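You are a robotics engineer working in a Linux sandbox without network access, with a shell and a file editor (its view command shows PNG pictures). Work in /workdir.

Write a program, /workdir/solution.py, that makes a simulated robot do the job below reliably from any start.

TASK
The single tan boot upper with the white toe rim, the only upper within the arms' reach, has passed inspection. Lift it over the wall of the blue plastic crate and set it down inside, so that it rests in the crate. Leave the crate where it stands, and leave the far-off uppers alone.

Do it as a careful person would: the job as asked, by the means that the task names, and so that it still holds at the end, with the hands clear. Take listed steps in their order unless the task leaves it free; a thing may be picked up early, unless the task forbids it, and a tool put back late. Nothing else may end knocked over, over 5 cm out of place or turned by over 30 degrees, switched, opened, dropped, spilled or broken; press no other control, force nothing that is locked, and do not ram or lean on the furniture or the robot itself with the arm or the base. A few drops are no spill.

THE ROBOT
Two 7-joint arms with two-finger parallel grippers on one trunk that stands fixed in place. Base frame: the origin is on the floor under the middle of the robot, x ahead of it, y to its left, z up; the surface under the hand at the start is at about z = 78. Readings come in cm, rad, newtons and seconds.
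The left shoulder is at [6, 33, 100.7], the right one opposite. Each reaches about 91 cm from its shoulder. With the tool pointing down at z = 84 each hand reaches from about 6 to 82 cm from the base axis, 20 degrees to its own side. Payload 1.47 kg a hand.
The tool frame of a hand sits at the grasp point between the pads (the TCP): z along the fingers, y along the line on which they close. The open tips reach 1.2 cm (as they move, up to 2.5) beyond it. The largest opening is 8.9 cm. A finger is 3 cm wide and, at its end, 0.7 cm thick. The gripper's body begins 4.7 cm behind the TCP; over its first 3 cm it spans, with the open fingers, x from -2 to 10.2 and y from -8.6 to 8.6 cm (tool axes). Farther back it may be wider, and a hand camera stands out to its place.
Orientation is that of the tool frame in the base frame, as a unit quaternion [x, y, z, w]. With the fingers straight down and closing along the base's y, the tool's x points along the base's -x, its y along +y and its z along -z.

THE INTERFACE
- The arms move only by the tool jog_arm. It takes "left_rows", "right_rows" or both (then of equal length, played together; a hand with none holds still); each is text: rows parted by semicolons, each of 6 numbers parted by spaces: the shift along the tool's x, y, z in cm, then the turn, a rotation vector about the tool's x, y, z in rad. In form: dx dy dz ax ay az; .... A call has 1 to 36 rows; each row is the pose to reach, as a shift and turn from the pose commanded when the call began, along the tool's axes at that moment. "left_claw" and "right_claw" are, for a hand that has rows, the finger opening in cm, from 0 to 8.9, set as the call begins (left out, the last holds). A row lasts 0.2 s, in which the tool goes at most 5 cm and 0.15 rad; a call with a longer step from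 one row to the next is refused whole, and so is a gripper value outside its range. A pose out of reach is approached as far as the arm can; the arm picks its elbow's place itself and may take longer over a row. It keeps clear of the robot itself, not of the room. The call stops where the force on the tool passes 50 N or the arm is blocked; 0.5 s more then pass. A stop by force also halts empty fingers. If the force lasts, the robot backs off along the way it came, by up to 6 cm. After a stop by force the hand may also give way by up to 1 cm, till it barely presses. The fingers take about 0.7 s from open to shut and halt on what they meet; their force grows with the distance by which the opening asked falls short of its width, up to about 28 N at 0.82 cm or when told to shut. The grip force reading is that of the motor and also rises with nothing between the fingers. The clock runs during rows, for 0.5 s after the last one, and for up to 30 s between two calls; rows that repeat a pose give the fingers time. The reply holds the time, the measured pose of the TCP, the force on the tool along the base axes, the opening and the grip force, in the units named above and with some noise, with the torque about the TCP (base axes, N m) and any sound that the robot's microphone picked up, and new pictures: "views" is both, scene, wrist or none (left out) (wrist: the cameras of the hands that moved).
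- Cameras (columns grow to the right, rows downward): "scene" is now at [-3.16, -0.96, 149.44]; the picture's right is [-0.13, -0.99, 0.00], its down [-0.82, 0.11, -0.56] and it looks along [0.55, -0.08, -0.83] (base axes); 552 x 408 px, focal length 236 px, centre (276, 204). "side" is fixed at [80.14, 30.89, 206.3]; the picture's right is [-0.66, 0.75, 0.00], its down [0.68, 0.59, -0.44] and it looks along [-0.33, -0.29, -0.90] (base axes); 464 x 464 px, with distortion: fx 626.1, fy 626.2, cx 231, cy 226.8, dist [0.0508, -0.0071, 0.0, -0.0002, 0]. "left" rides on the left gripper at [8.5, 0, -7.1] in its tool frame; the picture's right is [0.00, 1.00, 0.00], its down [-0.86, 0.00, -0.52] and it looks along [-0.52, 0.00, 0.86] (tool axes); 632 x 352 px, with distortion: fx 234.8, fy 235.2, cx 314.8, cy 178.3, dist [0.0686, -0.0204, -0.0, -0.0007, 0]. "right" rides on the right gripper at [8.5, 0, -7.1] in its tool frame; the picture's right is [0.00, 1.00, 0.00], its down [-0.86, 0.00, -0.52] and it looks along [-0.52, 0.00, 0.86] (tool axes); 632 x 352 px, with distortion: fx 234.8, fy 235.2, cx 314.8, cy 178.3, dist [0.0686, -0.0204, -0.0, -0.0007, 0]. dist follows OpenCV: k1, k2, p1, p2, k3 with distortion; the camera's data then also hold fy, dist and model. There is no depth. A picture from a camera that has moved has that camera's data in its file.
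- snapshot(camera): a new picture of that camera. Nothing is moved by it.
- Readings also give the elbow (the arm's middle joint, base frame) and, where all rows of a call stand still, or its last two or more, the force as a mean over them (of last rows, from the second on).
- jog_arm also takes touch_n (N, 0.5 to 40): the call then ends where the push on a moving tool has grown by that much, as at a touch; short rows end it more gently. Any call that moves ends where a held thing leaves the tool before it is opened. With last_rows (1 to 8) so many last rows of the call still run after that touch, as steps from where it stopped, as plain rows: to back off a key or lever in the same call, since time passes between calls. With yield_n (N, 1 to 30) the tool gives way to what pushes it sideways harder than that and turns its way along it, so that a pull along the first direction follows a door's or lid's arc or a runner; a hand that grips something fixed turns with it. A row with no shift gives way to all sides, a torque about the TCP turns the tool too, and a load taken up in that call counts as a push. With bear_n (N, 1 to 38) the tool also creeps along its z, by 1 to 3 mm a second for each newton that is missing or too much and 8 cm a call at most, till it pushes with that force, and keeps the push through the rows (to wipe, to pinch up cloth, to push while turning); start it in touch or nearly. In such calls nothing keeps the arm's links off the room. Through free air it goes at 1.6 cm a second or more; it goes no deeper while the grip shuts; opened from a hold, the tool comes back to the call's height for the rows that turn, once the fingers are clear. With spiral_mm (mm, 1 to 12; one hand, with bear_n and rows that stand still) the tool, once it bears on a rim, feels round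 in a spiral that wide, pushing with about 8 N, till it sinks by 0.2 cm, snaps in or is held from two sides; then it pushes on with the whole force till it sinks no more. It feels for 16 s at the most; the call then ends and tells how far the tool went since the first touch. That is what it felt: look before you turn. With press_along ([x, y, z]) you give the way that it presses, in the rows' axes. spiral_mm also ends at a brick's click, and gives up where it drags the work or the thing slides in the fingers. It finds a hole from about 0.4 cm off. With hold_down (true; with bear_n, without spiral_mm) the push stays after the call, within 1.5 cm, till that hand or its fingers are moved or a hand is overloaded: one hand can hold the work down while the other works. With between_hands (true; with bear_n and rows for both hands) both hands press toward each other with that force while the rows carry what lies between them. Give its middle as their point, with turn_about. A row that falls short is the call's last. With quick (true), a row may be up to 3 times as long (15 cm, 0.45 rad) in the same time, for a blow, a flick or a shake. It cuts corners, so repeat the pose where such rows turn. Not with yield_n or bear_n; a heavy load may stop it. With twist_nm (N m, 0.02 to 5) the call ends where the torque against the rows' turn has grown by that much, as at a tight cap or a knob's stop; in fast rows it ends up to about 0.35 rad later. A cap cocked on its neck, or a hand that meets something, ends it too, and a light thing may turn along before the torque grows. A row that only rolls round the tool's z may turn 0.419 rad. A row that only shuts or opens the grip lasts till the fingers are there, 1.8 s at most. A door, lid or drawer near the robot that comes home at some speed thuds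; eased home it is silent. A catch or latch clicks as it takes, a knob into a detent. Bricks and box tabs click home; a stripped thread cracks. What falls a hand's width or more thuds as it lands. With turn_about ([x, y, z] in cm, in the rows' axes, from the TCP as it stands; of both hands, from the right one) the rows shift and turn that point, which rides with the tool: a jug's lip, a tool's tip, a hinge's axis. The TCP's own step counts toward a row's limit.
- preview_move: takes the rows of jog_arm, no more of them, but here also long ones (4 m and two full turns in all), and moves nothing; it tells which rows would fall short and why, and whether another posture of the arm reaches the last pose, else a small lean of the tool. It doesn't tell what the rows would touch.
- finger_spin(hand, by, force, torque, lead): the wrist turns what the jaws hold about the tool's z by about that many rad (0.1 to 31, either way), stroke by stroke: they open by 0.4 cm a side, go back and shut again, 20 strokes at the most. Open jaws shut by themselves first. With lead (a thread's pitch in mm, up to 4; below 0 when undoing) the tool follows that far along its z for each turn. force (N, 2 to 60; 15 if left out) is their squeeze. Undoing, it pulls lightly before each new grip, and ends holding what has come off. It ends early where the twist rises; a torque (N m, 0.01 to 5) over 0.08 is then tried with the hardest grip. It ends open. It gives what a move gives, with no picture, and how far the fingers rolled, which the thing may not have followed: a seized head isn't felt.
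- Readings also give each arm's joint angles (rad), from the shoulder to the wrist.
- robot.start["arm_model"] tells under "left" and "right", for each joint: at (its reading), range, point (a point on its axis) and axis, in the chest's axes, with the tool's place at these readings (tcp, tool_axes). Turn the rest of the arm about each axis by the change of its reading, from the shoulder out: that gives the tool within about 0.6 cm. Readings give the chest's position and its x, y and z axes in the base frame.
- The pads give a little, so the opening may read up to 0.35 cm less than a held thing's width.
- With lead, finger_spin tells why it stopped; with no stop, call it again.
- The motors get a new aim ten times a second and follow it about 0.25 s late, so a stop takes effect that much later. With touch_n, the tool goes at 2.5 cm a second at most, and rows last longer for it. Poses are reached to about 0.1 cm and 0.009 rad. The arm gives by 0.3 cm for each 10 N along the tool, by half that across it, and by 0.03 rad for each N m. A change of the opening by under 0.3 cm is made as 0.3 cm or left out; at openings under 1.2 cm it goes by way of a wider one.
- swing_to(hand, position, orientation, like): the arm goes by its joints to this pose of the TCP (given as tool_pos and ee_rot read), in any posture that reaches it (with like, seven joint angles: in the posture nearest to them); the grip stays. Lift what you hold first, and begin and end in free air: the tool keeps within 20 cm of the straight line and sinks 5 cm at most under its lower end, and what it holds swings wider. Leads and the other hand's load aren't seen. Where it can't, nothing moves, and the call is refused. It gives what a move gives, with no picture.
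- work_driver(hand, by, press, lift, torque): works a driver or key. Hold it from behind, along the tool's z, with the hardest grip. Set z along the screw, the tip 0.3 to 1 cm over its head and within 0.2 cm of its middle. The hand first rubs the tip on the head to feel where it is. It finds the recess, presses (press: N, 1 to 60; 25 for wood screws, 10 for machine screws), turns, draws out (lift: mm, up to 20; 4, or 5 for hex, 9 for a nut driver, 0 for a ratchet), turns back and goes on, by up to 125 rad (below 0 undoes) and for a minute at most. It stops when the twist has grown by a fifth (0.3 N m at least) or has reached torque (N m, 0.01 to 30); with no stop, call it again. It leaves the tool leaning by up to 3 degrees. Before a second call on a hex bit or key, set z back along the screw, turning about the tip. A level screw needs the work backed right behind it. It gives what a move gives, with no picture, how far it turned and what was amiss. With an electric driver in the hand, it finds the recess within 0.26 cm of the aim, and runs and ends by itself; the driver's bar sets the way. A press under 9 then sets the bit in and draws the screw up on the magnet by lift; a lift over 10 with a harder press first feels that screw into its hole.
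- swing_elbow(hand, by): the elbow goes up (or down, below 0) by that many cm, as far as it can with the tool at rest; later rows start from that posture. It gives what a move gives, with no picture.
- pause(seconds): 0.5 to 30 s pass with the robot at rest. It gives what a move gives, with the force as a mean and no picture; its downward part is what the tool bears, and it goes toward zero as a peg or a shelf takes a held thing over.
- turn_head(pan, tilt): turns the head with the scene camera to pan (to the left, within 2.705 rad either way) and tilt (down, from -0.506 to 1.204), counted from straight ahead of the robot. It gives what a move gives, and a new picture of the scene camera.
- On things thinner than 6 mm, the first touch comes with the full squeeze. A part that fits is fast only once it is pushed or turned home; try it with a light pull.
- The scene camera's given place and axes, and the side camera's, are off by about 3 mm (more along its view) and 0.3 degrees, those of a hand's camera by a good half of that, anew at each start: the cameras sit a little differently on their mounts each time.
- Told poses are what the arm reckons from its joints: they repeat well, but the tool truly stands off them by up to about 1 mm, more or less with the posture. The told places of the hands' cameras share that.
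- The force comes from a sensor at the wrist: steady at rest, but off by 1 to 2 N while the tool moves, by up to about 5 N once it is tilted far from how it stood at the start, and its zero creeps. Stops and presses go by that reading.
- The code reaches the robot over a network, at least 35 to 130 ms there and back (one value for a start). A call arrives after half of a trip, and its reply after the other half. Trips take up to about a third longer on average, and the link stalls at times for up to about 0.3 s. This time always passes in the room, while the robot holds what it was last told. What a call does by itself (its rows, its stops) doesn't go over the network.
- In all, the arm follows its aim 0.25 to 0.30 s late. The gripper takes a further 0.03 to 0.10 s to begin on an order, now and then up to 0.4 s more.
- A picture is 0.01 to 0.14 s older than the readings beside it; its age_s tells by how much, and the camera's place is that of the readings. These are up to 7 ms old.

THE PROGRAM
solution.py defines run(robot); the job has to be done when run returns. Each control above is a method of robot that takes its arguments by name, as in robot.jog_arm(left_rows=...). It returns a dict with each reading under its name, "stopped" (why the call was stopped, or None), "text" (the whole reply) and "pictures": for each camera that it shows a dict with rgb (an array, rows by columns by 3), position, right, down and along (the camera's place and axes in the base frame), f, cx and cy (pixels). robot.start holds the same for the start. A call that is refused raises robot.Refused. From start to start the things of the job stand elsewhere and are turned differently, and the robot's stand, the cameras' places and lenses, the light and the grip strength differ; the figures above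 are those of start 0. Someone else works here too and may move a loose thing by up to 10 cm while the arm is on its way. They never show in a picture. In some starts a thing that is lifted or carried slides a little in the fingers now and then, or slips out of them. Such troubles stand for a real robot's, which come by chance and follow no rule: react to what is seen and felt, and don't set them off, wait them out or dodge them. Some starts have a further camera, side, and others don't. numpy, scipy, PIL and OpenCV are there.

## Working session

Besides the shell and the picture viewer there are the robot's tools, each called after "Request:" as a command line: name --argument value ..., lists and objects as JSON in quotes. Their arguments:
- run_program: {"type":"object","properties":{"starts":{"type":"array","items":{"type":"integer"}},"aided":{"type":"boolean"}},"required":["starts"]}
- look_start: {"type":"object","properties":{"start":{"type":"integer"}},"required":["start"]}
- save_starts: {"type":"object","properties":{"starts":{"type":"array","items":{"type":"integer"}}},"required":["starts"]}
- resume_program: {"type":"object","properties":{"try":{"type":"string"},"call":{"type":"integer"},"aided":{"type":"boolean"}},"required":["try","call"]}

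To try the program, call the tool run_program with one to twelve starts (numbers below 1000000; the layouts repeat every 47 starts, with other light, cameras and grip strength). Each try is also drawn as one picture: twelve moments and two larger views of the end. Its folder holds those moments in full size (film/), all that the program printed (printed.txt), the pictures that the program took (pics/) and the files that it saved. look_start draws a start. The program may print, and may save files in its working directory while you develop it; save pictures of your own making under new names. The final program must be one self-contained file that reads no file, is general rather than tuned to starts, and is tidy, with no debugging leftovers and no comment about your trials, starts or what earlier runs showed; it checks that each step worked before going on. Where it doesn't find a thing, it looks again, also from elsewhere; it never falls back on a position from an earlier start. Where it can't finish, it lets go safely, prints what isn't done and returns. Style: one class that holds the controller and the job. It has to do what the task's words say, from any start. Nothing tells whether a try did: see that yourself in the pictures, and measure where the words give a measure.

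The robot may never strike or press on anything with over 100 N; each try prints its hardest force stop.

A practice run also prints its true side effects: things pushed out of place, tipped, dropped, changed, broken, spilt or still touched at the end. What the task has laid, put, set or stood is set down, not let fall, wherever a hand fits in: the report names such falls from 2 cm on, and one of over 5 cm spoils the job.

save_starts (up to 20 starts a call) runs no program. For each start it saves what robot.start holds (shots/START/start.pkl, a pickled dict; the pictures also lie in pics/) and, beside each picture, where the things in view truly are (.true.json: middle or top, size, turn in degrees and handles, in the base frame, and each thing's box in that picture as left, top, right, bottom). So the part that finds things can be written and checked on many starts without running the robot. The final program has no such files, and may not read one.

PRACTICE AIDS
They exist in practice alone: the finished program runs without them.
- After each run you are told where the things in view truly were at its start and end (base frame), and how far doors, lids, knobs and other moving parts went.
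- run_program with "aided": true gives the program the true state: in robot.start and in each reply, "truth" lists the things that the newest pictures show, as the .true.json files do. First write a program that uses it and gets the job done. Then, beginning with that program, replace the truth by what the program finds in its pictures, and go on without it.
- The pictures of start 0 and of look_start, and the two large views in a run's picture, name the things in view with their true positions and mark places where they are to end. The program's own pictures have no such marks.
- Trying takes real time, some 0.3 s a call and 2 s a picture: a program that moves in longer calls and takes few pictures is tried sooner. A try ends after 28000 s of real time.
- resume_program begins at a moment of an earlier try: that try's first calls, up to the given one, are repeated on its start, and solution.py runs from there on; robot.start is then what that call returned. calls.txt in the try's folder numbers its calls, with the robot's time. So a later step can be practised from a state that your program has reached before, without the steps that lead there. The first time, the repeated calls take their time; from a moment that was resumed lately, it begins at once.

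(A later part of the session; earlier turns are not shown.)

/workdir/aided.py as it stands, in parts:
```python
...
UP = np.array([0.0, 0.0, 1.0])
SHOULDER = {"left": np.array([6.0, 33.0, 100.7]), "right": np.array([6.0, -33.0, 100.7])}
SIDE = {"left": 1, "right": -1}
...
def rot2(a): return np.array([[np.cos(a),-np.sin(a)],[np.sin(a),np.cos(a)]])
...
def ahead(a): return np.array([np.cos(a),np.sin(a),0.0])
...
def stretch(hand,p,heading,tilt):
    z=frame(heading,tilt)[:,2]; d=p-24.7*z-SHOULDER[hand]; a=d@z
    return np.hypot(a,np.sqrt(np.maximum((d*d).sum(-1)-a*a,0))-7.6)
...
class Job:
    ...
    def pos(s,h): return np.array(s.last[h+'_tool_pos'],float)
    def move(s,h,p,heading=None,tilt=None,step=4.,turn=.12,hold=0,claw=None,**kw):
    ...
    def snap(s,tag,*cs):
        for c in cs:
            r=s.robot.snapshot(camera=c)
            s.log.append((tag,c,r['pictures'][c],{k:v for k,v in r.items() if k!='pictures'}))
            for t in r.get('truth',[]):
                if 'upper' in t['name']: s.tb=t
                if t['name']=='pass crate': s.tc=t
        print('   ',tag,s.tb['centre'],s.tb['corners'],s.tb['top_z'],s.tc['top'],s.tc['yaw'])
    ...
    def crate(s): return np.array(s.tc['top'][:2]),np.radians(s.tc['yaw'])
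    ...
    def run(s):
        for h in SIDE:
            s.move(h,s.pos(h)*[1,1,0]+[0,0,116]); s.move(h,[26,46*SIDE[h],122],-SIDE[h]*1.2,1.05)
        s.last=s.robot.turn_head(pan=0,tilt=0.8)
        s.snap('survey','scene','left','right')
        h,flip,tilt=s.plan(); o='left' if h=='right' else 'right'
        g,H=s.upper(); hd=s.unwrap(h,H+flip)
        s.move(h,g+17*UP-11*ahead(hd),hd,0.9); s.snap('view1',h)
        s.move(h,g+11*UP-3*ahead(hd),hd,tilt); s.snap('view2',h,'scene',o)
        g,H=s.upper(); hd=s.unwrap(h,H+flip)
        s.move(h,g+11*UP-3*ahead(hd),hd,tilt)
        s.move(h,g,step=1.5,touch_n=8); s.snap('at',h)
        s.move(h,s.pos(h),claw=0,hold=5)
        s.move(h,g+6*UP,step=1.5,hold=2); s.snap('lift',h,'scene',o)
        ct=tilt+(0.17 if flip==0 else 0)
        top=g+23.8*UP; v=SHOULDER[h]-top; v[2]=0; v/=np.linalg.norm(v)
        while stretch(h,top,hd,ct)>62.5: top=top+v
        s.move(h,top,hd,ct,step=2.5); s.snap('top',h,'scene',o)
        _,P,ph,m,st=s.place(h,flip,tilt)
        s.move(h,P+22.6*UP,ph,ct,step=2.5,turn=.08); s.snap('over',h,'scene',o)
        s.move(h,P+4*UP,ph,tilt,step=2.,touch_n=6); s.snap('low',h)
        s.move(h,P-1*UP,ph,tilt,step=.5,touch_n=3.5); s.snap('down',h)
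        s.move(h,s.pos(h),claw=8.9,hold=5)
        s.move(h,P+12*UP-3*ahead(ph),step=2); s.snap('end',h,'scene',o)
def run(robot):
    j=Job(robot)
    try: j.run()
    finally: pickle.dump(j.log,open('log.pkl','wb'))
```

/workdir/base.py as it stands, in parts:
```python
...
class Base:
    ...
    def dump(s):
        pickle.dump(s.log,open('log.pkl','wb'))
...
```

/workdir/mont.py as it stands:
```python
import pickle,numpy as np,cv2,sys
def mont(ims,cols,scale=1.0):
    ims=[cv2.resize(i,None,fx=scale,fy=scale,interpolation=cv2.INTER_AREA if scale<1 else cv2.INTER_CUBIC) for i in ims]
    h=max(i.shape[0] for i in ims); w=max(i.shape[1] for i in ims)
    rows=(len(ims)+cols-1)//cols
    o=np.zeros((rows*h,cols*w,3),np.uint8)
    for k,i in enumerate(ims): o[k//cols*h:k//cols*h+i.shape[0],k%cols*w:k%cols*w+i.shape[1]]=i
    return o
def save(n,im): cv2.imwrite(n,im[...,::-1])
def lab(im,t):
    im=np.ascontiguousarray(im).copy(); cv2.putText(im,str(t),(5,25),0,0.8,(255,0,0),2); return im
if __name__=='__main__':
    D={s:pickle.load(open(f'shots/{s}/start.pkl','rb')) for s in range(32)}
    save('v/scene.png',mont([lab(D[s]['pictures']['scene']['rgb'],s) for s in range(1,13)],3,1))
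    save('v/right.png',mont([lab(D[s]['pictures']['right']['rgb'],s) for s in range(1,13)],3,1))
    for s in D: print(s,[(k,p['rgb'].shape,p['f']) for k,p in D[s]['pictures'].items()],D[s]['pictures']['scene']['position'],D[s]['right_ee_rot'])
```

Request:
run_program --starts '[1,3,7,8,20,31]' --aided true

```text
start 1: the program ran to its end; ended at 51 s after 40 calls; force stops 0; side effects: none; picture: runs/005_start1/film.png
truly, at the start (base frame, cm): single boot upper from beside the counter middle [48.3, -31.7, 84.6]; pass crate top [63.8, 20.6, 79.2], turned -162.0 degrees; count key middle [67.3, -25.6, 83.1], slid to -0.0 (shut 0.0, open 0.5); zero key middle [67.1, -27.6, 83.1], slid to -0.0 (shut 0.0, open 0.5); plastic crate middle [63.8, 20.6, 86.5], turned -162.0 degrees; tally counter middle [67.2, -26.4, 80.4], turned -94.0 degrees; detector test card middle [67.6, -36.4, 78.2], turned -88.0 degrees
truly, at the end (base frame, cm): single boot upper from beside the counter middle [61.5, 20.1, 85.8]; pass crate top [63.8, 20.6, 79.2], turned -162.0 degrees; plastic crate middle [63.8, 20.6, 86.5], turned -162.0 degrees
truly, parts that move: count key slides from 0 (shut) to 5 (open) mm: -0 at the start, -0 to -0 on the way, -0 at the end; zero key slides from 0 (shut) to 5 (open) mm: -0 at the start, -0 to -0 on the way, -0 at the end; detector power key slides from 0 (shut) to 2 (open) mm: -0 at the start, -0 to -0 on the way, -0 at the end
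-162.0
t16 right [ 47.5 -35.7 102.2] err 0.1 F [0.2, -0.3, -0.3] open 8.88 0.1 q [ 1.2 -0.8 -1.3  2.1  0.   1.2 -1.5]  []
    view2 [48.3, -31.7, 84.6] [[57.5, -24.3, 78.1], [48.3, -14.9, 78.1], [39.9, -33.5, 78.1], [49.5, -40.7, 78.1]] 95.6 [63.8, 20.6, 79.2] -162.0
t17 right [ 47.5 -35.7 102.2] err 0.1 F [0.0, 0.0, -0.1] open 8.88 0.1 q [ 1.2 -0.8 -1.3  2.2  0.   1.2 -1.5]  []
t22 right [ 47.9 -32.8  91.2] err 0.1 F [0.0, 0.0, 1.2] open 8.88 0.1 q [ 1.3 -0.8 -1.6  2.3 -0.   0.9 -1.6]  []
    at [48.3, -31.7, 84.6] [[57.5, -24.3, 78.1], [48.3, -14.9, 78.1], [39.9, -33.5, 78.1], [49.5, -40.7, 78.1]] 95.6 [63.8, 20.6, 79.2] -162.0
t25 right [ 47.9 -32.8  91.3] err 0.1 F [0.0, 0.3, 1.2] open 0.64 15.7 q [ 1.3 -0.8 -1.5  2.3 -0.   0.9 -1.6]  []
t26 right [ 47.9 -32.8  97.2] err 0.1 F [0.0, 0.0, -1.6] open 0.44 26.9 q [ 1.2 -0.8 -1.4  2.3  0.   1.  -1.6]  []
    lift [49.1, -31.5, 90.5] [[60.9, -23.0, 85.8], [56.5, -17.4, 82.0], [41.3, -32.3, 84.6], [46.3, -41.2, 84.0]] 101.6 [63.8, 20.6, 79.2] -162.0
t29 right [ 47.9 -32.8 115. ] err 0.1 F [0.0, 0.0, -1.3] open 0.44 26.7 q [ 1.2 -0.8 -1.2  1.9  0.2  1.3 -1.4]  []
    top [49.1, -30.4, 108.7] [[61.1, -21.4, 105.8], [56.9, -15.2, 103.0], [41.4, -30.1, 102.6], [46.4, -38.8, 100.5]] 119.8 [63.8, 20.6, 79.2] -162.0
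t36 right [ 60.2  18.9 115. ] err 0.1 F [0.2, -0.2, -1.6] open 0.44 26.1 q [ 1.5  0.5 -0.9  1.5  0.7  0.4 -0.4]  []
    over [62.8, 19.5, 108.8] [[77.7, 17.3, 106.3], [78.2, 25.8, 102.9], [57.7, 25.2, 102.5], [55.2, 15.3, 104.5]] 119.7 [63.8, 20.6, 79.2] -162.0
t45 right [60.2 18.9 96.4] err 0.1 F [0.0, 0.1, -1.5] open 0.44 26.8 q [ 1.4  0.7 -0.7  1.6  0.9  0.3 -0.5]  []
    low [61.9, 18.9, 89.7] [[76.3, 16.4, 85.6], [77.4, 23.3, 81.6], [55.9, 23.9, 83.6], [53.0, 14.1, 83.1]] 100.7 [63.8, 20.6, 79.2] -162.0
t47 right [60.2 18.9 91.4] err 1.9 F [0.3, -0.4, -0.2] open 0.44 26.6 q [ 1.3  0.7 -0.6  1.6  1.   0.2 -0.6] stopped in row 9 (right hand): the force on the tool changed by as much as was asked; the  []
    down [62.0, 19.0, 86.8] [[77.6, 17.6, 82.2], [77.2, 25.1, 79.4], [52.5, 19.3, 80.5], [52.9, 14.5, 80.0]] 97.7 [63.8, 20.6, 79.2] -162.0
t49 right [60.1 18.9 93.3] err 0.1 F [0.1, 0.1, -0.2] open 8.88 0.2 q [ 1.3  0.7 -0.6  1.6  0.9  0.2 -0.6]  []
t51 right [ 57.9  17.  104.4] err 0.1 F [-0.1, 0.1, -0.3] open 8.88 0.2 q [ 1.5  0.5 -0.9  1.7  0.7  0.4 -0.4]  []
    end [61.5, 20.1, 85.8] [[73.3, 20.0, 79.3], [72.1, 33.1, 79.3], [53.9, 23.9, 79.3], [56.7, 12.3, 79.3]] 96.8 [63.8, 20.6, 79.2] -162.0

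start 3: the program ran to its end; ended at 51 s after 39 calls; force stops 0; side effects: none; picture: runs/005_start3/film.png
truly, at the start (base frame, cm): single boot upper from beside the counter middle [50.5, -33.1, 84.6]; pass crate top [72.5, 11.0, 79.2], turned -78.0 degrees; zero key middle [69.3, -28.9, 83.1], slid to -0.0 (shut 0.0, open 0.5); count key middle [69.4, -26.9, 83.1], slid to -0.0 (shut 0.0, open 0.5); tally counter middle [69.4, -27.7, 80.4], turned -94.0 degrees; detector test card middle [69.8, -37.8, 78.2], turned -88.0 degrees; suede brush middle [66.9, -52.2, 79.4], turned -86.0 degrees; plastic crate middle [72.5, 11.0, 86.5], turned -78.0 degrees
truly, at the end (base frame, cm): single boot upper from beside the counter middle [73.2, 8.6, 85.8]; pass crate top [72.5, 11.0, 79.2], turned -78.0 degrees; plastic crate middle [72.5, 11.0, 86.5], turned -78.0 degrees; count key middle [69.4, -26.9, 83.1], slid to -0.0 (shut 0.0, open 0.5); zero key middle [69.3, -28.9, 83.1], slid to -0.0 (shut 0.0, open 0.5)
truly, parts that move: zero key slides from 0 (shut) to 5 (open) mm: -0 at the start, -0 to -0 on the way, -0 at the end; count key slides from 0 (shut) to 5 (open) mm: -0 at the start, -0 to -0 on the way, -0 at the end; detector power key slides from 0 (shut) to 2 (open) mm: -0 at the start, -0 to -0 on the way, -0 at the end
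8.1]] 95.6 [72.5, 11.0, 79.2] -78.0
t19 left [ 50.4 -31.2 102.2] err 0.2 F [0.3, -1.5, 0.8] open 8.88 0.0 q [ 0.7  0.8  0.3  1.1  0.5  0.8 -1.1]  []
    view2 [50.5, -33.1, 84.6] [[59.6, -25.7, 78.1], [50.5, -16.3, 78.1], [42.1, -35.0, 78.1], [51.7, -42.1, 78.1]] 95.6 [72.5, 11.0, 79.2] -78.0
t21 left [ 50.4 -31.2 102.2] err 0.1 F [0.4, -1.5, 0.9] open 8.88 0.1 q [ 0.7  0.8  0.3  1.   0.5  0.8 -1.1]  []
t26 left [ 50.1 -34.2  91.2] err 0.1 F [0.5, -1.3, 0.9] open 8.88 0.1 q [ 0.7  1.   0.4  1.   0.5  0.7 -1.2]  []
    at [50.5, -33.1, 84.6] [[59.6, -25.7, 78.1], [50.5, -16.3, 78.1], [42.1, -35.0, 78.1], [51.7, -42.1, 78.1]] 95.6 [72.5, 11.0, 79.2] -78.0
t28 left [ 50.  -34.2  91.2] err 0.0 F [0.8, -1.3, 2.0] open 0.55 19.4 q [ 0.7  1.   0.3  1.   0.5  0.7 -1.2]  []
t30 left [ 50.1 -34.2  97.2] err 0.1 F [0.6, -1.4, 0.1] open 0.52 18.8 q [ 0.7  0.9  0.3  1.   0.4  0.8 -1.1]  []
    lift [51.0, -34.0, 90.5] [[62.4, -25.4, 85.2], [56.2, -19.6, 81.8], [43.2, -34.7, 84.7], [48.0, -43.9, 84.0]] 101.8 [72.5, 11.0, 79.2] -78.0
t32 left [ 46.8 -29.1 115. ] err 0.1 F [0.2, -0.9, 0.0] open 0.52 18.1 q [ 0.7  0.6  0.3  1.   0.4  1.  -0.9]  []
    top [47.7, -28.9, 108.4] [[59.2, -20.4, 103.2], [53.1, -14.4, 99.9], [40.0, -29.5, 102.6], [44.7, -38.7, 101.8]] 119.7 [72.5, 11.0, 79.2] -78.0
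t37 left [ 73.7   7.7 115. ] err 0.1 F [1.5, -1.0, -0.1] open 0.52 18.1 q [ 0.2  0.5  0.1  1.2  0.6  0.9 -0.9]  []
    over [74.3, 8.4, 108.4] [[80.0, 18.9, 104.1], [69.8, 23.6, 99.7], [68.9, 2.6, 102.6], [78.6, -0.8, 101.8]] 119.6 [72.5, 11.0, 79.2] -78.0
t45 left [73.7  7.7 96.4] err 0.1 F [1.4, -1.1, -0.3] open 0.52 17.9 q [ 0.1  0.5  0.2  1.6  0.8  0.5 -1.3]  []
    low [74.3, 8.4, 89.6] [[80.0, 18.9, 85.4], [69.8, 23.6, 81.0], [68.9, 2.6, 83.9], [78.6, -0.8, 83.0]] 100.9 [72.5, 11.0, 79.2] -78.0
t47 left [73.7  7.7 91.4] err 1.9 F [0.6, -0.6, 1.8] open 0.52 17.8 q [ 0.1  0.6  0.2  1.6  0.8  0.5 -1.4] stopped in row 9 (left hand): the force on the tool changed by as much as was asked; the c []
    down [74.4, 8.5, 86.7] [[78.3, -1.0, 80.1], [76.0, 23.6, 81.0], [68.2, 23.7, 79.3], [73.5, -1.1, 80.7]] 97.9 [72.5, 11.0, 79.2] -78.0
t49 left [73.8  7.6 93.3] err 0.1 F [1.2, -1.3, 0.9] open 8.84 0.0 q [ 0.1  0.6  0.2  1.6  0.8  0.5 -1.4]  []
t51 left [ 72.   10.1 104.4] err 0.2 F [1.0, -1.4, 1.2] open 8.84 0.0 q [ 0.1  0.4  0.2  1.6  0.7  0.7 -1.2]  []
    end [73.2, 8.6, 85.8] [[80.0, 2.4, 79.3], [70.0, 23.4, 79.3], [62.4, 21.4, 79.3], [68.1, 1.7, 79.3]] 96.8 [72.5, 11.0, 79.2] -78.0

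start 7: the program ran to its end; ended at 55 s after 40 calls; force stops 0; side effects: none; picture: runs/005_start7/film.png
truly, at the start (base frame, cm): single boot upper from beside the counter middle [45.6, -27.9, 84.6]; pass crate top [57.4, 33.8, 79.2], turned -73.0 degrees; count key middle [63.7, -19.8, 83.1], slid to -0.0 (shut 0.0, open 0.5); zero key middle [63.8, -21.8, 83.1], slid to -0.0 (shut 0.0, open 0.5); plastic crate middle [57.4, 33.8, 86.5], turned -73.0 degrees; tally counter middle [63.8, -20.6, 80.4], turned -87.0 degrees; detector test card middle [65.2, -30.5, 78.2], turned -81.0 degrees; suede brush middle [63.9, -45.1, 79.4], turned -79.0 degrees
truly, at the end (base frame, cm): single boot upper from beside the counter middle [58.4, 30.8, 85.8]; pass crate top [57.4, 33.8, 79.2], turned -73.0 degrees; plastic crate middle [57.4, 33.8, 86.5], turned -73.0 degrees
truly, parts that move: count key slides from 0 (shut) to 5 (open) mm: -0 at the start, -0 to -0 on the way, -0 at the end; zero key slides from 0 (shut) to 5 (open) mm: -0 at the start, -0 to -0 on the way, -0 at the end; detector power key slides from 0 (shut) to 2 (open) mm: -0 at the start, -0 to -0 on the way, -0 at the end
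[57.4, 33.8, 79.2] -73.0
t20 left [ 45.3 -26.  102.2] err 0.1 F [0.1, -0.4, 0.2] open 8.88 0.2 q [ 0.8  0.4  0.1  1.6  0.8  0.6 -1.2]  []
    view2 [45.6, -27.9, 84.6] [[53.9, -19.5, 78.1], [43.7, -11.2, 78.1], [37.4, -30.7, 78.1], [47.7, -36.8, 78.1]] 95.6 [57.4, 33.8, 79.2] -73.0
t22 left [ 45.3 -26.  102.2] err 0.1 F [0.4, -0.5, 0.4] open 8.88 0.1 q [ 0.8  0.4  0.1  1.6  0.8  0.6 -1.2]  []
t27 left [ 45.3 -29.   91.2] err 0.1 F [0.4, -0.4, 0.6] open 8.88 0.0 q [ 0.8  0.6  0.2  1.6  0.9  0.4 -1.4]  []
    at [45.6, -27.9, 84.6] [[53.9, -19.5, 78.1], [43.7, -11.2, 78.1], [37.4, -30.7, 78.1], [47.7, -36.8, 78.1]] 95.6 [57.4, 33.8, 79.2] -73.0
t29 left [ 45.2 -29.   91.2] err 0.0 F [0.2, -0.3, 1.1] open 0.68 16.4 q [ 0.8  0.6  0.2  1.6  0.9  0.4 -1.4]  []
t31 left [ 45.3 -29.   97.2] err 0.1 F [0.2, -0.3, -0.9] open 0.6 14.5 q [ 0.8  0.6  0.1  1.5  0.8  0.5 -1.2]  []
    lift [46.1, -28.9, 90.5] [[56.9, -21.3, 86.0], [51.8, -14.0, 82.1], [38.3, -30.2, 84.8], [43.8, -38.9, 84.0]] 101.8 [57.4, 33.8, 79.2] -73.0
t34 left [ 45.3 -29.  115. ] err 0.1 F [0.3, -0.2, -0.6] open 0.6 14.6 q [ 0.9  0.5  0.   1.2  0.6  0.9 -0.9]  []
    top [46.0, -28.9, 108.3] [[56.9, -21.3, 103.8], [51.8, -14.0, 99.9], [38.2, -30.2, 102.6], [43.8, -38.9, 101.8]] 119.6 [57.4, 33.8, 79.2] -73.0
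t40 left [ 59.   30.1 115. ] err 0.1 F [0.1, -0.9, -1.8] open 0.6 14.1 q [ 0.4 -0.2 -0.5  1.9  0.7  1.  -1.3]  []
    over [59.6, 30.7, 108.3] [[61.5, 44.9, 103.2], [54.2, 45.7, 99.8], [54.4, 24.5, 102.7], [64.3, 21.7, 101.7]] 119.6 [57.4, 33.8, 79.2] -73.0
t49 left [59.  30.1 96.4] err 0.1 F [0.1, -0.7, -1.6] open 0.6 14.2 q [ 0.4  0.  -0.5  2.2  1.1  0.7 -1.8]  []
    low [59.7, 30.7, 89.7] [[61.6, 44.9, 84.6], [54.4, 45.7, 81.2], [54.5, 24.5, 84.0], [64.4, 21.7, 83.1]] 100.9 [57.4, 33.8, 79.2] -73.0
t51 left [59.  30.1 91.4] err 1.9 F [-0.3, -0.5, 0.8] open 0.44 27.8 q [ 0.4  0.1 -0.5  2.3  1.2  0.7 -1.9] stopped in row 9 (left hand): the force on the tool changed by as much as was asked; the c []
    down [59.7, 30.9, 86.7] [[64.4, 21.7, 80.1], [60.3, 46.1, 81.4], [51.7, 44.3, 79.3], [59.7, 21.2, 80.7]] 97.9 [57.4, 33.8, 79.2] -73.0
t53 left [59.  30.2 93.3] err 0.1 F [-0.1, -0.9, -0.7] open 8.88 0.0 q [ 0.4  0.1 -0.5  2.2  1.2  0.7 -1.9]  []
t55 left [ 57.1  32.4 104.4] err 0.1 F [-0.1, -1.0, -0.4] open 8.88 0.0 q [ 0.3 -0.2 -0.5  2.2  0.8  0.9 -1.6]  []
    end [58.4, 30.8, 85.8] [[65.7, 25.2, 79.3], [59.7, 42.5, 79.3], [46.6, 42.7, 79.3], [53.9, 23.6, 79.3]] 96.8 [57.4, 33.8, 79.2] -73.0

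start 8: the program ran to its end; ended at 54 s after 40 calls; force stops 0; side effects: none; picture: runs/005_start8/film.png
truly, at the start (base frame, cm): single boot upper from beside the counter middle [46.8, -24.3, 84.6]; pass crate top [65.6, 33.6, 79.2], turned 172.0 degrees; plastic crate middle [65.6, 33.6, 86.5], turned 172.0 degrees; count key middle [65.1, -16.5, 83.1], slid to -0.0 (shut 0.0, open 0.5); zero key middle [65.1, -18.5, 83.1], slid to -0.0 (shut 0.0, open 0.5); tally counter middle [65.1, -17.3, 80.4], turned -89.0 degrees
truly, at the end (base frame, cm): single boot upper from beside the counter middle [70.1, 32.4, 85.8]; pass crate top [65.6, 33.6, 79.2], turned 172.0 degrees; plastic crate middle [65.6, 33.6, 86.5], turned 172.0 degrees
truly, parts that move: count key slides from 0 (shut) to 5 (open) mm: -0 at the start, -0 to -0 on the way, -0 at the end; zero key slides from 0 (shut) to 5 (open) mm: -0 at the start, -0 to -0 on the way, -0 at the end; detector power key slides from 0 (shut) to 2 (open) mm: -0 at the start, -0 to -0 on the way, -0 at the end
]] 95.6 [65.6, 33.6, 79.2] 172.0
t19 left [ 46.5 -22.4 102.2] err 0.1 F [-0.4, 0.7, 0.6] open 8.88 0.5 q [ 1.   0.4 -0.3  1.5  0.7  0.9 -1.1]  []
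    view2 [46.8, -24.3, 84.6] [[55.2, -16.1, 78.1], [45.2, -7.6, 78.1], [38.6, -26.9, 78.1], [48.7, -33.2, 78.1]] 95.6 [65.6, 33.6, 79.2] 172.0
t21 left [ 46.5 -22.4 102.2] err 0.2 F [-0.1, 0.3, 0.0] open 8.88 0.1 q [ 1.   0.4 -0.3  1.5  0.7  0.9 -1.1]  []
t26 left [ 46.5 -25.4  91.2] err 0.1 F [0.0, 0.0, 0.4] open 8.88 0.1 q [ 1.1  0.6 -0.2  1.5  0.8  0.7 -1.3]  []
    at [46.8, -24.3, 84.6] [[55.2, -16.1, 78.1], [45.2, -7.6, 78.1], [38.6, -26.9, 78.1], [48.7, -33.2, 78.1]] 95.6 [65.6, 33.6, 79.2] 172.0
t28 left [ 46.5 -25.3  91.2] err 0.0 F [-0.1, 0.3, 1.3] open 0.72 14.9 q [ 1.1  0.6 -0.2  1.5  0.8  0.7 -1.3]  []
t30 left [ 46.5 -25.4  97.2] err 0.1 F [0.0, -0.2, -1.2] open 0.69 13.2 q [ 1.1  0.5 -0.2  1.5  0.8  0.8 -1.2]  []
    lift [47.2, -25.2, 90.4] [[58.2, -16.0, 85.0], [53.4, -10.3, 82.0], [39.2, -26.2, 84.7], [44.2, -35.0, 83.9]] 101.6 [65.6, 33.6, 79.2] 172.0
t33 left [ 46.5 -25.4 115. ] err 0.1 F [0.1, -0.2, -1.5] open 0.69 13.1 q [ 1.   0.5 -0.3  1.   0.6  1.2 -0.9]  []
    top [47.2, -25.2, 108.3] [[58.1, -16.0, 102.8], [53.3, -10.3, 99.8], [39.2, -26.2, 102.7], [44.1, -35.0, 101.9]] 119.5 [65.6, 33.6, 79.2] 172.0
t39 left [ 71.   32.3 115. ] err 0.1 F [0.7, 0.2, -1.1] open 0.63 12.1 q [ 0.7  0.2 -0.8  1.6  0.3  0.8 -0.3]  []
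    over [70.8, 33.0, 108.3] [[80.4, 29.8, 101.8], [66.6, 44.1, 103.6], [56.3, 39.4, 99.6], [71.7, 24.9, 102.8]] 119.5 [65.6, 33.6, 79.2] 172.0
t48 left [71.  32.3 96.4] err 0.1 F [0.0, 0.0, -1.0] open 0.63 12.5 q [ 0.6  0.3 -0.7  1.9  0.6  0.4 -0.5]  []
    low [70.8, 33.0, 89.6] [[80.4, 29.9, 83.1], [66.5, 44.1, 84.8], [56.2, 39.3, 80.8], [71.7, 24.9, 84.0]] 100.8 [65.6, 33.6, 79.2] 172.0
t50 left [71.  32.3 91.4] err 2.0 F [-0.1, 0.2, 0.7] open 0.63 12.3 q [ 0.6  0.4 -0.6  2.   0.7  0.3 -0.6] stopped in row 8 (left hand): the force on the tool changed by as much as was asked; the c []
    down [70.7, 33.1, 86.7] [[80.2, 29.3, 80.2], [60.2, 43.9, 80.5], [55.0, 38.0, 79.3], [77.5, 25.6, 81.1]] 97.9 [65.6, 33.6, 79.2] 172.0
t52 left [70.9 32.3 93.4] err 0.0 F [0.2, 0.1, 0.1] open 8.88 0.1 q [ 0.6  0.4 -0.6  2.   0.7  0.3 -0.6]  []
t54 left [ 68.   32.6 104.4] err 0.1 F [0.2, 0.2, 0.1] open 8.88 0.1 q [ 0.8  0.1 -0.8  2.   0.3  0.5 -0.3]  []
    end [70.1, 32.4, 85.8] [[79.1, 34.2, 79.3], [57.8, 39.2, 79.3], [53.4, 31.2, 79.3], [72.6, 24.2, 79.3]] 96.8 [65.6, 33.6, 79.2] 172.0

start 20: the program ran to its end; ended at 51 s after 39 calls; force stops 0; side effects: none; picture: runs/005_start20/film.png
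truly, at the start (base frame, cm): single boot upper from beside the counter middle [46.3, -36.6, 84.6]; pass crate top [77.3, 1.7, 79.2], turned -82.0 degrees; zero key middle [65.2, -32.9, 83.1], slid to -0.0 (shut 0.0, open 0.5); count key middle [65.4, -31.0, 83.1], slid to -0.0 (shut 0.0, open 0.5); tally counter middle [65.3, -31.8, 80.4], turned -95.0 degrees; detector test card middle [65.4, -41.8, 78.2], turned -89.0 degrees; plastic crate middle [77.3, 1.7, 86.5], turned -82.0 degrees; suede brush middle [62.2, -56.1, 79.4], turned -87.0 degrees; eraser middle [61.6, -69.1, 78.6], turned -25.0 degrees
truly, at the end (base frame, cm): single boot upper from beside the counter middle [75.7, -3.1, 85.8]; pass crate top [77.3, 1.7, 79.2], turned -82.0 degrees; plastic crate middle [77.3, 1.7, 86.5], turned -82.0 degrees; count key middle [65.4, -31.0, 83.1], slid to -0.0 (shut 0.0, open 0.5); tally counter middle [65.3, -31.8, 80.4], turned -95.0 degrees; rubber stamp middle [101.7, -22.4, 81.9], turned -85.0 degrees; detector test card middle [65.4, -41.8, 78.2], turned -89.0 degrees
truly, parts that move: zero key slides from 0 (shut) to 5 (open) mm: -0 at the start, -0 to -0 on the way, -0 at the end; count key slides from 0 (shut) to 5 (open) mm: -0 at the start, -0 to -0 on the way, -0 at the end; detector power key slides from 0 (shut) to 2 (open) mm: -0 at the start, -0 to -0 on the way, -0 at the end
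7.3, 1.7, 79.2] -82.0
t18 right [ 45.5 -40.6 102.2] err 0.1 F [-0.3, 0.0, -0.5] open 8.88 0.1 q [ 1.  -0.6 -1.3  2.1  0.2  1.3 -1.8]  []
    view2 [46.3, -36.6, 84.6] [[55.6, -29.4, 78.1], [46.6, -19.9, 78.1], [37.9, -38.3, 78.1], [47.3, -45.7, 78.1]] 95.6 [77.3, 1.7, 79.2] -82.0
t19 right [ 45.5 -40.6 102.2] err 0.0 F [0.1, 0.8, -1.1] open 8.88 0.1 q [ 1.  -0.6 -1.3  2.1  0.2  1.3 -1.8]  []
t24 right [ 45.9 -37.7  91.2] err 0.1 F [0.1, 0.2, 1.3] open 8.88 0.2 q [ 1.2 -0.6 -1.6  2.3  0.2  1.  -1.9]  []
    at [46.3, -36.6, 84.6] [[55.6, -29.4, 78.1], [46.6, -19.9, 78.1], [37.9, -38.3, 78.1], [47.3, -45.7, 78.1]] 95.6 [77.3, 1.7, 79.2] -82.0
t27 right [ 45.9 -37.7  91.3] err 0.1 F [-0.4, 0.2, 0.0] open 0.72 14.5 q [ 1.2 -0.6 -1.6  2.3  0.2  1.  -1.9]  []
t29 right [ 45.9 -37.7  97.2] err 0.1 F [-0.4, 0.5, -2.1] open 0.65 13.4 q [ 1.  -0.6 -1.4  2.3  0.2  1.1 -1.8]  []
    lift [47.0, -36.4, 90.5] [[59.2, -28.5, 86.0], [55.2, -22.5, 82.3], [39.2, -36.8, 84.4], [43.6, -45.9, 83.9]] 101.6 [77.3, 1.7, 79.2] -82.0
t31 right [ 45.9 -37.7 115. ] err 0.1 F [-0.4, 0.5, -2.0] open 0.65 13.1 q [ 1.  -0.6 -1.2  1.9  0.4  1.5 -1.6]  []
    top [47.2, -35.5, 108.8] [[59.6, -26.8, 106.0], [55.6, -20.4, 103.3], [39.6, -34.7, 102.5], [44.4, -43.7, 104.5]] 119.8 [77.3, 1.7, 79.2] -82.0
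t36 right [ 74.7  -4.7 115. ] err 0.2 F [-0.8, 0.8, -2.0] open 0.65 13.1 q [ 2.8 -0.7 -2.2  1.2  0.1  0.8 -0.9]  []
    over [76.8, -3.2, 108.7] [[91.3, 1.0, 106.1], [89.6, 8.4, 103.3], [69.9, -0.1, 102.3], [71.3, -10.1, 101.4]] 119.7 [77.3, 1.7, 79.2] -82.0
t44 right [74.7 -4.7 96.4] err 0.1 F [-1.2, 0.2, -1.7] open 0.4 27.5 q [ 2.8 -0.8 -2.3  1.4  0.1  0.6 -1. ]  []
    low [76.6, -2.9, 89.9] [[90.5, 4.2, 86.7], [85.5, 11.7, 85.8], [68.7, -7.9, 82.0], [72.5, -10.3, 86.7]] 100.6 [77.3, 1.7, 79.2] -82.0
t46 right [74.7 -4.7 91.4] err 2.4 F [-1.2, 0.6, 0.6] open 0.4 27.2 q [ 2.8 -0.9 -2.3  1.4  0.1  0.5 -1. ] stopped in row 8 (right hand): the force on the tool changed by as much as was asked; the  []
    down [76.6, -2.9, 87.4] [[90.3, 6.0, 83.5], [85.1, 11.8, 83.1], [68.7, -8.3, 79.7], [72.7, -10.5, 83.3]] 98.1 [77.3, 1.7, 79.2] -82.0
t48 right [74.7 -4.7 93.8] err 0.1 F [-0.4, 0.4, -0.7] open 8.85 0.0 q [ 2.8 -0.9 -2.3  1.4  0.1  0.5 -1. ]  []
t50 right [ 73.4  -7.4 104.4] err 0.1 F [-0.5, 0.1, -0.6] open 8.85 0.0 q [ 2.7 -0.7 -2.2  1.4  0.1  0.7 -1. ]  []
    end [75.7, -3.1, 85.8] [[87.0, 5.4, 79.3], [81.6, 12.7, 79.3], [67.2, -1.9, 79.3], [73.6, -12.0, 79.3]] 96.8 [77.3, 1.7, 79.2] -82.0

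start 31: the program ran to its end; ended at 55 s after 40 calls; force stops 0; side effects: none; picture: runs/005_start31/film.png
truly, at the start (base frame, cm): single boot upper from beside the counter middle [55.3, -19.6, 84.6]; pass crate top [73.5, 31.2, 79.2], turned -39.0 degrees; plastic crate middle [73.5, 31.2, 86.5], turned -39.0 degrees; count key middle [72.8, -10.2, 83.1], slid to -0.0 (shut 0.0, open 0.5); zero key middle [73.0, -12.2, 83.1], slid to -0.0 (shut 0.0, open 0.5); tally counter middle [72.9, -11.0, 80.4], turned -83.0 degrees; detector test card middle [75.1, -20.8, 78.2], turned -77.0 degrees
truly, at the end (base frame, cm): single boot upper from beside the counter middle [75.3, 29.7, 85.8]; pass crate top [73.5, 31.2, 79.2], turned -39.0 degrees; plastic crate middle [73.5, 31.2, 86.5], turned -39.0 degrees
truly, parts that move: count key slides from 0 (shut) to 5 (open) mm: -0 at the start, -0 to -0 on the way, -0 at the end; zero key slides from 0 (shut) to 5 (open) mm: -0 at the start, -0 to -0 on the way, -0 at the end; detector power key slides from 0 (shut) to 2 (open) mm: -0 at the start, -0 to -0 on the way, -0 at the end
 [73.5, 31.2, 79.2] -39.0
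t20 left [ 54.9 -17.7 102.2] err 0.1 F [0.2, -0.5, -0.6] open 8.87 0.0 q [ 0.8  0.4 -0.1  1.5  0.9  0.8 -1.4]  []
    view2 [55.3, -19.6, 84.6] [[62.9, -10.7, 78.1], [52.2, -3.1, 78.1], [47.4, -23.0, 78.1], [58.0, -28.3, 78.1]] 95.6 [73.5, 31.2, 79.2] -39.0
t22 left [ 54.9 -17.7 102.2] err 0.1 F [0.1, -0.7, -0.8] open 8.87 0.1 q [ 0.8  0.4 -0.1  1.5  0.9  0.8 -1.4]  []
t27 left [ 55.1 -20.7  91.2] err 0.1 F [0.3, -0.6, -0.7] open 8.87 0.0 q [ 0.8  0.6 -0.   1.5  1.1  0.6 -1.5]  []
    at [55.3, -19.6, 84.6] [[62.9, -10.7, 78.1], [52.2, -3.1, 78.1], [47.4, -23.0, 78.1], [58.0, -28.3, 78.1]] 95.6 [73.5, 31.2, 79.2] -39.0
t29 left [ 55.1 -20.7  91.2] err 0.0 F [0.1, -0.2, -0.4] open 0.78 14.1 q [ 0.8  0.6 -0.   1.5  1.   0.6 -1.5]  []
t31 left [ 55.1 -20.7  97.2] err 0.1 F [0.1, -0.9, -2.3] open 0.53 17.4 q [ 0.8  0.6 -0.1  1.5  1.   0.7 -1.4]  []
    lift [55.9, -20.5, 90.6] [[65.7, -10.1, 85.3], [58.7, -5.4, 81.8], [48.4, -22.6, 84.7], [54.6, -30.7, 84.1]] 101.8 [73.5, 31.2, 79.2] -39.0
t34 left [ 55.1 -20.7 115. ] err 0.0 F [0.5, -0.5, -2.6] open 0.53 17.1 q [ 0.8  0.5 -0.1  1.1  0.7  1.  -1. ]  []
    top [55.9, -20.5, 108.4] [[65.7, -10.1, 103.2], [58.7, -5.3, 99.8], [48.4, -22.5, 102.5], [54.6, -30.7, 101.9]] 119.7 [73.5, 31.2, 79.2] -39.0
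t40 left [ 76.2  29.  115. ] err 0.0 F [0.3, 0.0, -2.3] open 0.4 27.8 q [ 0.4  0.4 -0.5  1.4  0.8  0.9 -0.9]  []
    over [76.5, 29.7, 108.3] [[84.7, 23.9, 101.8], [76.8, 41.7, 104.2], [65.6, 41.0, 99.4], [74.6, 22.3, 102.5]] 119.6 [73.5, 31.2, 79.2] -39.0
t48 left [76.2 29.  96.4] err 0.1 F [0.2, -0.1, -1.9] open 0.4 28.0 q [ 0.3  0.5 -0.4  1.7  1.2  0.6 -1.4]  []
    low [76.4, 29.8, 89.8] [[84.6, 23.9, 83.2], [76.6, 41.7, 85.6], [65.5, 41.0, 81.0], [74.4, 22.3, 83.9]] 101.1 [73.5, 31.2, 79.2] -39.0
t51 left [76.2 29.  91.4] err 1.9 F [-0.2, -0.4, 0.0] open 0.43 27.6 q [ 0.3  0.5 -0.3  1.7  1.2  0.5 -1.5] stopped in row 10 (left hand): the force on the tool changed by as much as was asked; the  []
    down [76.4, 29.9, 86.7] [[84.4, 23.5, 80.1], [71.1, 44.0, 80.9], [64.0, 40.6, 79.3], [80.2, 21.2, 80.6]] 97.9 [73.5, 31.2, 79.2] -39.0
t53 left [76.2 29.  93.3] err 0.1 F [0.1, -0.1, -1.1] open 8.87 0.1 q [ 0.3  0.5 -0.3  1.7  1.2  0.5 -1.5]  []
t55 left [ 73.6  30.5 104.4] err 0.1 F [0.1, -0.4, -1.2] open 8.87 0.1 q [ 0.3  0.3 -0.4  1.7  1.   0.6 -1.2]  []
    end [75.3, 29.7, 85.8] [[84.1, 27.0, 79.3], [66.1, 41.6, 79.3], [60.0, 36.5, 79.3], [73.6, 21.3, 79.3]] 96.8 [73.5, 31.2, 79.2] -39.0
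```

```bash
cd /workdir; ls runs
```

```text
003_start0
004_start0
005_start1
005_start20
005_start3
005_start31
005_start7
005_start8
```

```bash
cd /workdir; cat > showlog.py <<'E'
import pickle,sys
from mont import *
L=pickle.load(open(sys.argv[1]+'/log.pkl','rb'))
sc=float(sys.argv[3]) if len(sys.argv)>3 else 1
if len(sys.argv)>4: L=[l for l in L if l[0] in sys.argv[4].split(',')]
save('v/log.png',mont([lab(p['rgb'][:352],str(t)+' '+c) for t,c,p,r in L],int(sys.argv[2]),sc))
E
python3 showlog.py runs/005_start20 3 0.75 survey,view2,over,end
```

```text
(no output)
```

View /workdir/v/log.png

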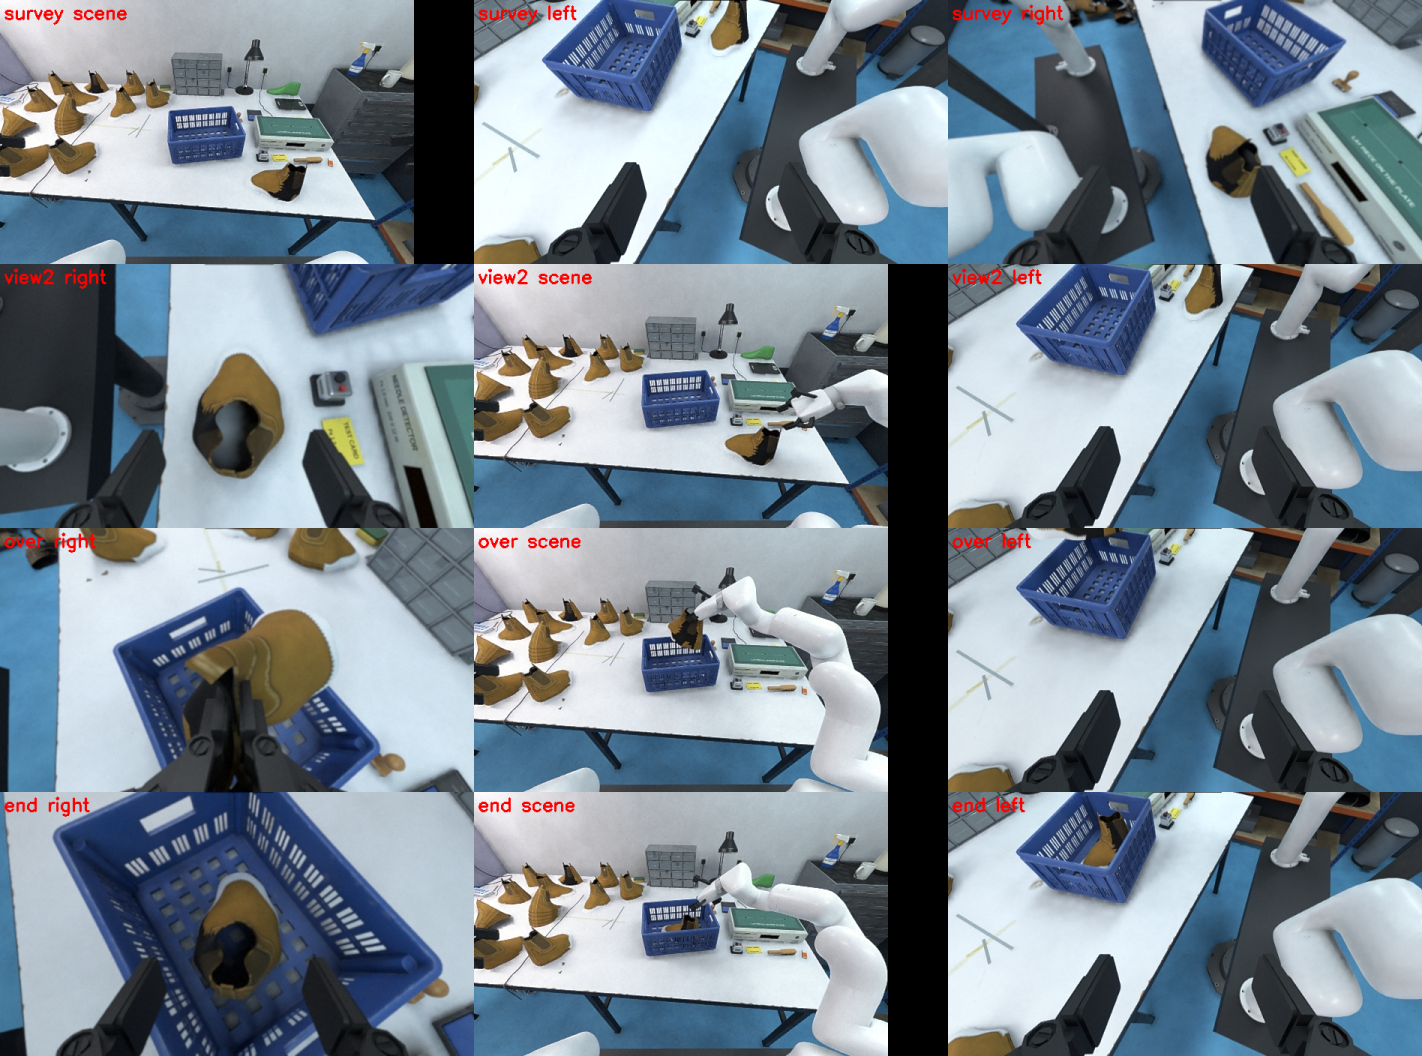

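```bash
cd /workdir; python3 - <<'E'
s=open('aided.py').read()
s=s.replace("import pickle\n","import pickle\n_out=[]\ndef print(*a): _out.append(' '.join(str(x) for x in a))\n")
s=s.replace("-SIDE[h]*1.2,1.05)","-SIDE[h]*0.95,1.3)")
s=s.replace("    finally: pickle.dump(j.log,open('log.pkl','wb'))","    finally: pickle.dump(j.log,open('log.pkl','wb')); open('log.txt','w').write('\\n'.join(_out))")
open('aided.py','w').write(s)
i=s.index("        s.move(h,P+22.6*UP,ph,ct")
j=s.index("def run(robot)")
s=s[:i]+'''        rng=np.random.default_rng(int(s.robot.start['left_tool_pos'][0]*100))
        cc,cy=s.crate(); Q=P+22.6*UP
        ts=np.linspace(0,1,100); ins=[(np.abs((top+t*(Q-top))[:2]-cc)@np.eye(2)*0+np.abs(((top+t*(Q-top))[:2]-cc)@rot2(cy))<[20,15]).all() for t in ts]
        t=np.clip(ts[np.argmax(ins)]+rng.uniform(-14,3)/np.linalg.norm(Q-top),0,1); print('drop at',t)
        s.move(h,top+t*(Q-top),hd+t*(ph-hd),ct,step=2.5,turn=.08)
        s.move(h,s.pos(h),claw=4,hold=8); s.snap('drop',h)
        s.move(h,[26,46*SIDE[h],122],-SIDE[h]*0.95,1.3,claw=8.9)
        s.snap('after','scene','left','right')
        c=np.array(s.tb['centre']); v=c-SHOULDER[h]; a=np.arctan2(v[1],v[0])
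        for da in (-0.6,0.6):
            p=np.r_[c[:2],118]-10*ahead(a+da)
            while stretch(h,p,a+da,0.9)>62: p-=ahead(a)
            s.move(h,p,a+da,0.9); s.snap('near',h)
'''+s[j:]
s=s.replace("s.snap('lift',h,'scene',o)","pass").replace("s.snap('at',h)","pass")
open('solution.py','w').write(s)
E
```

```text
(no output)
```

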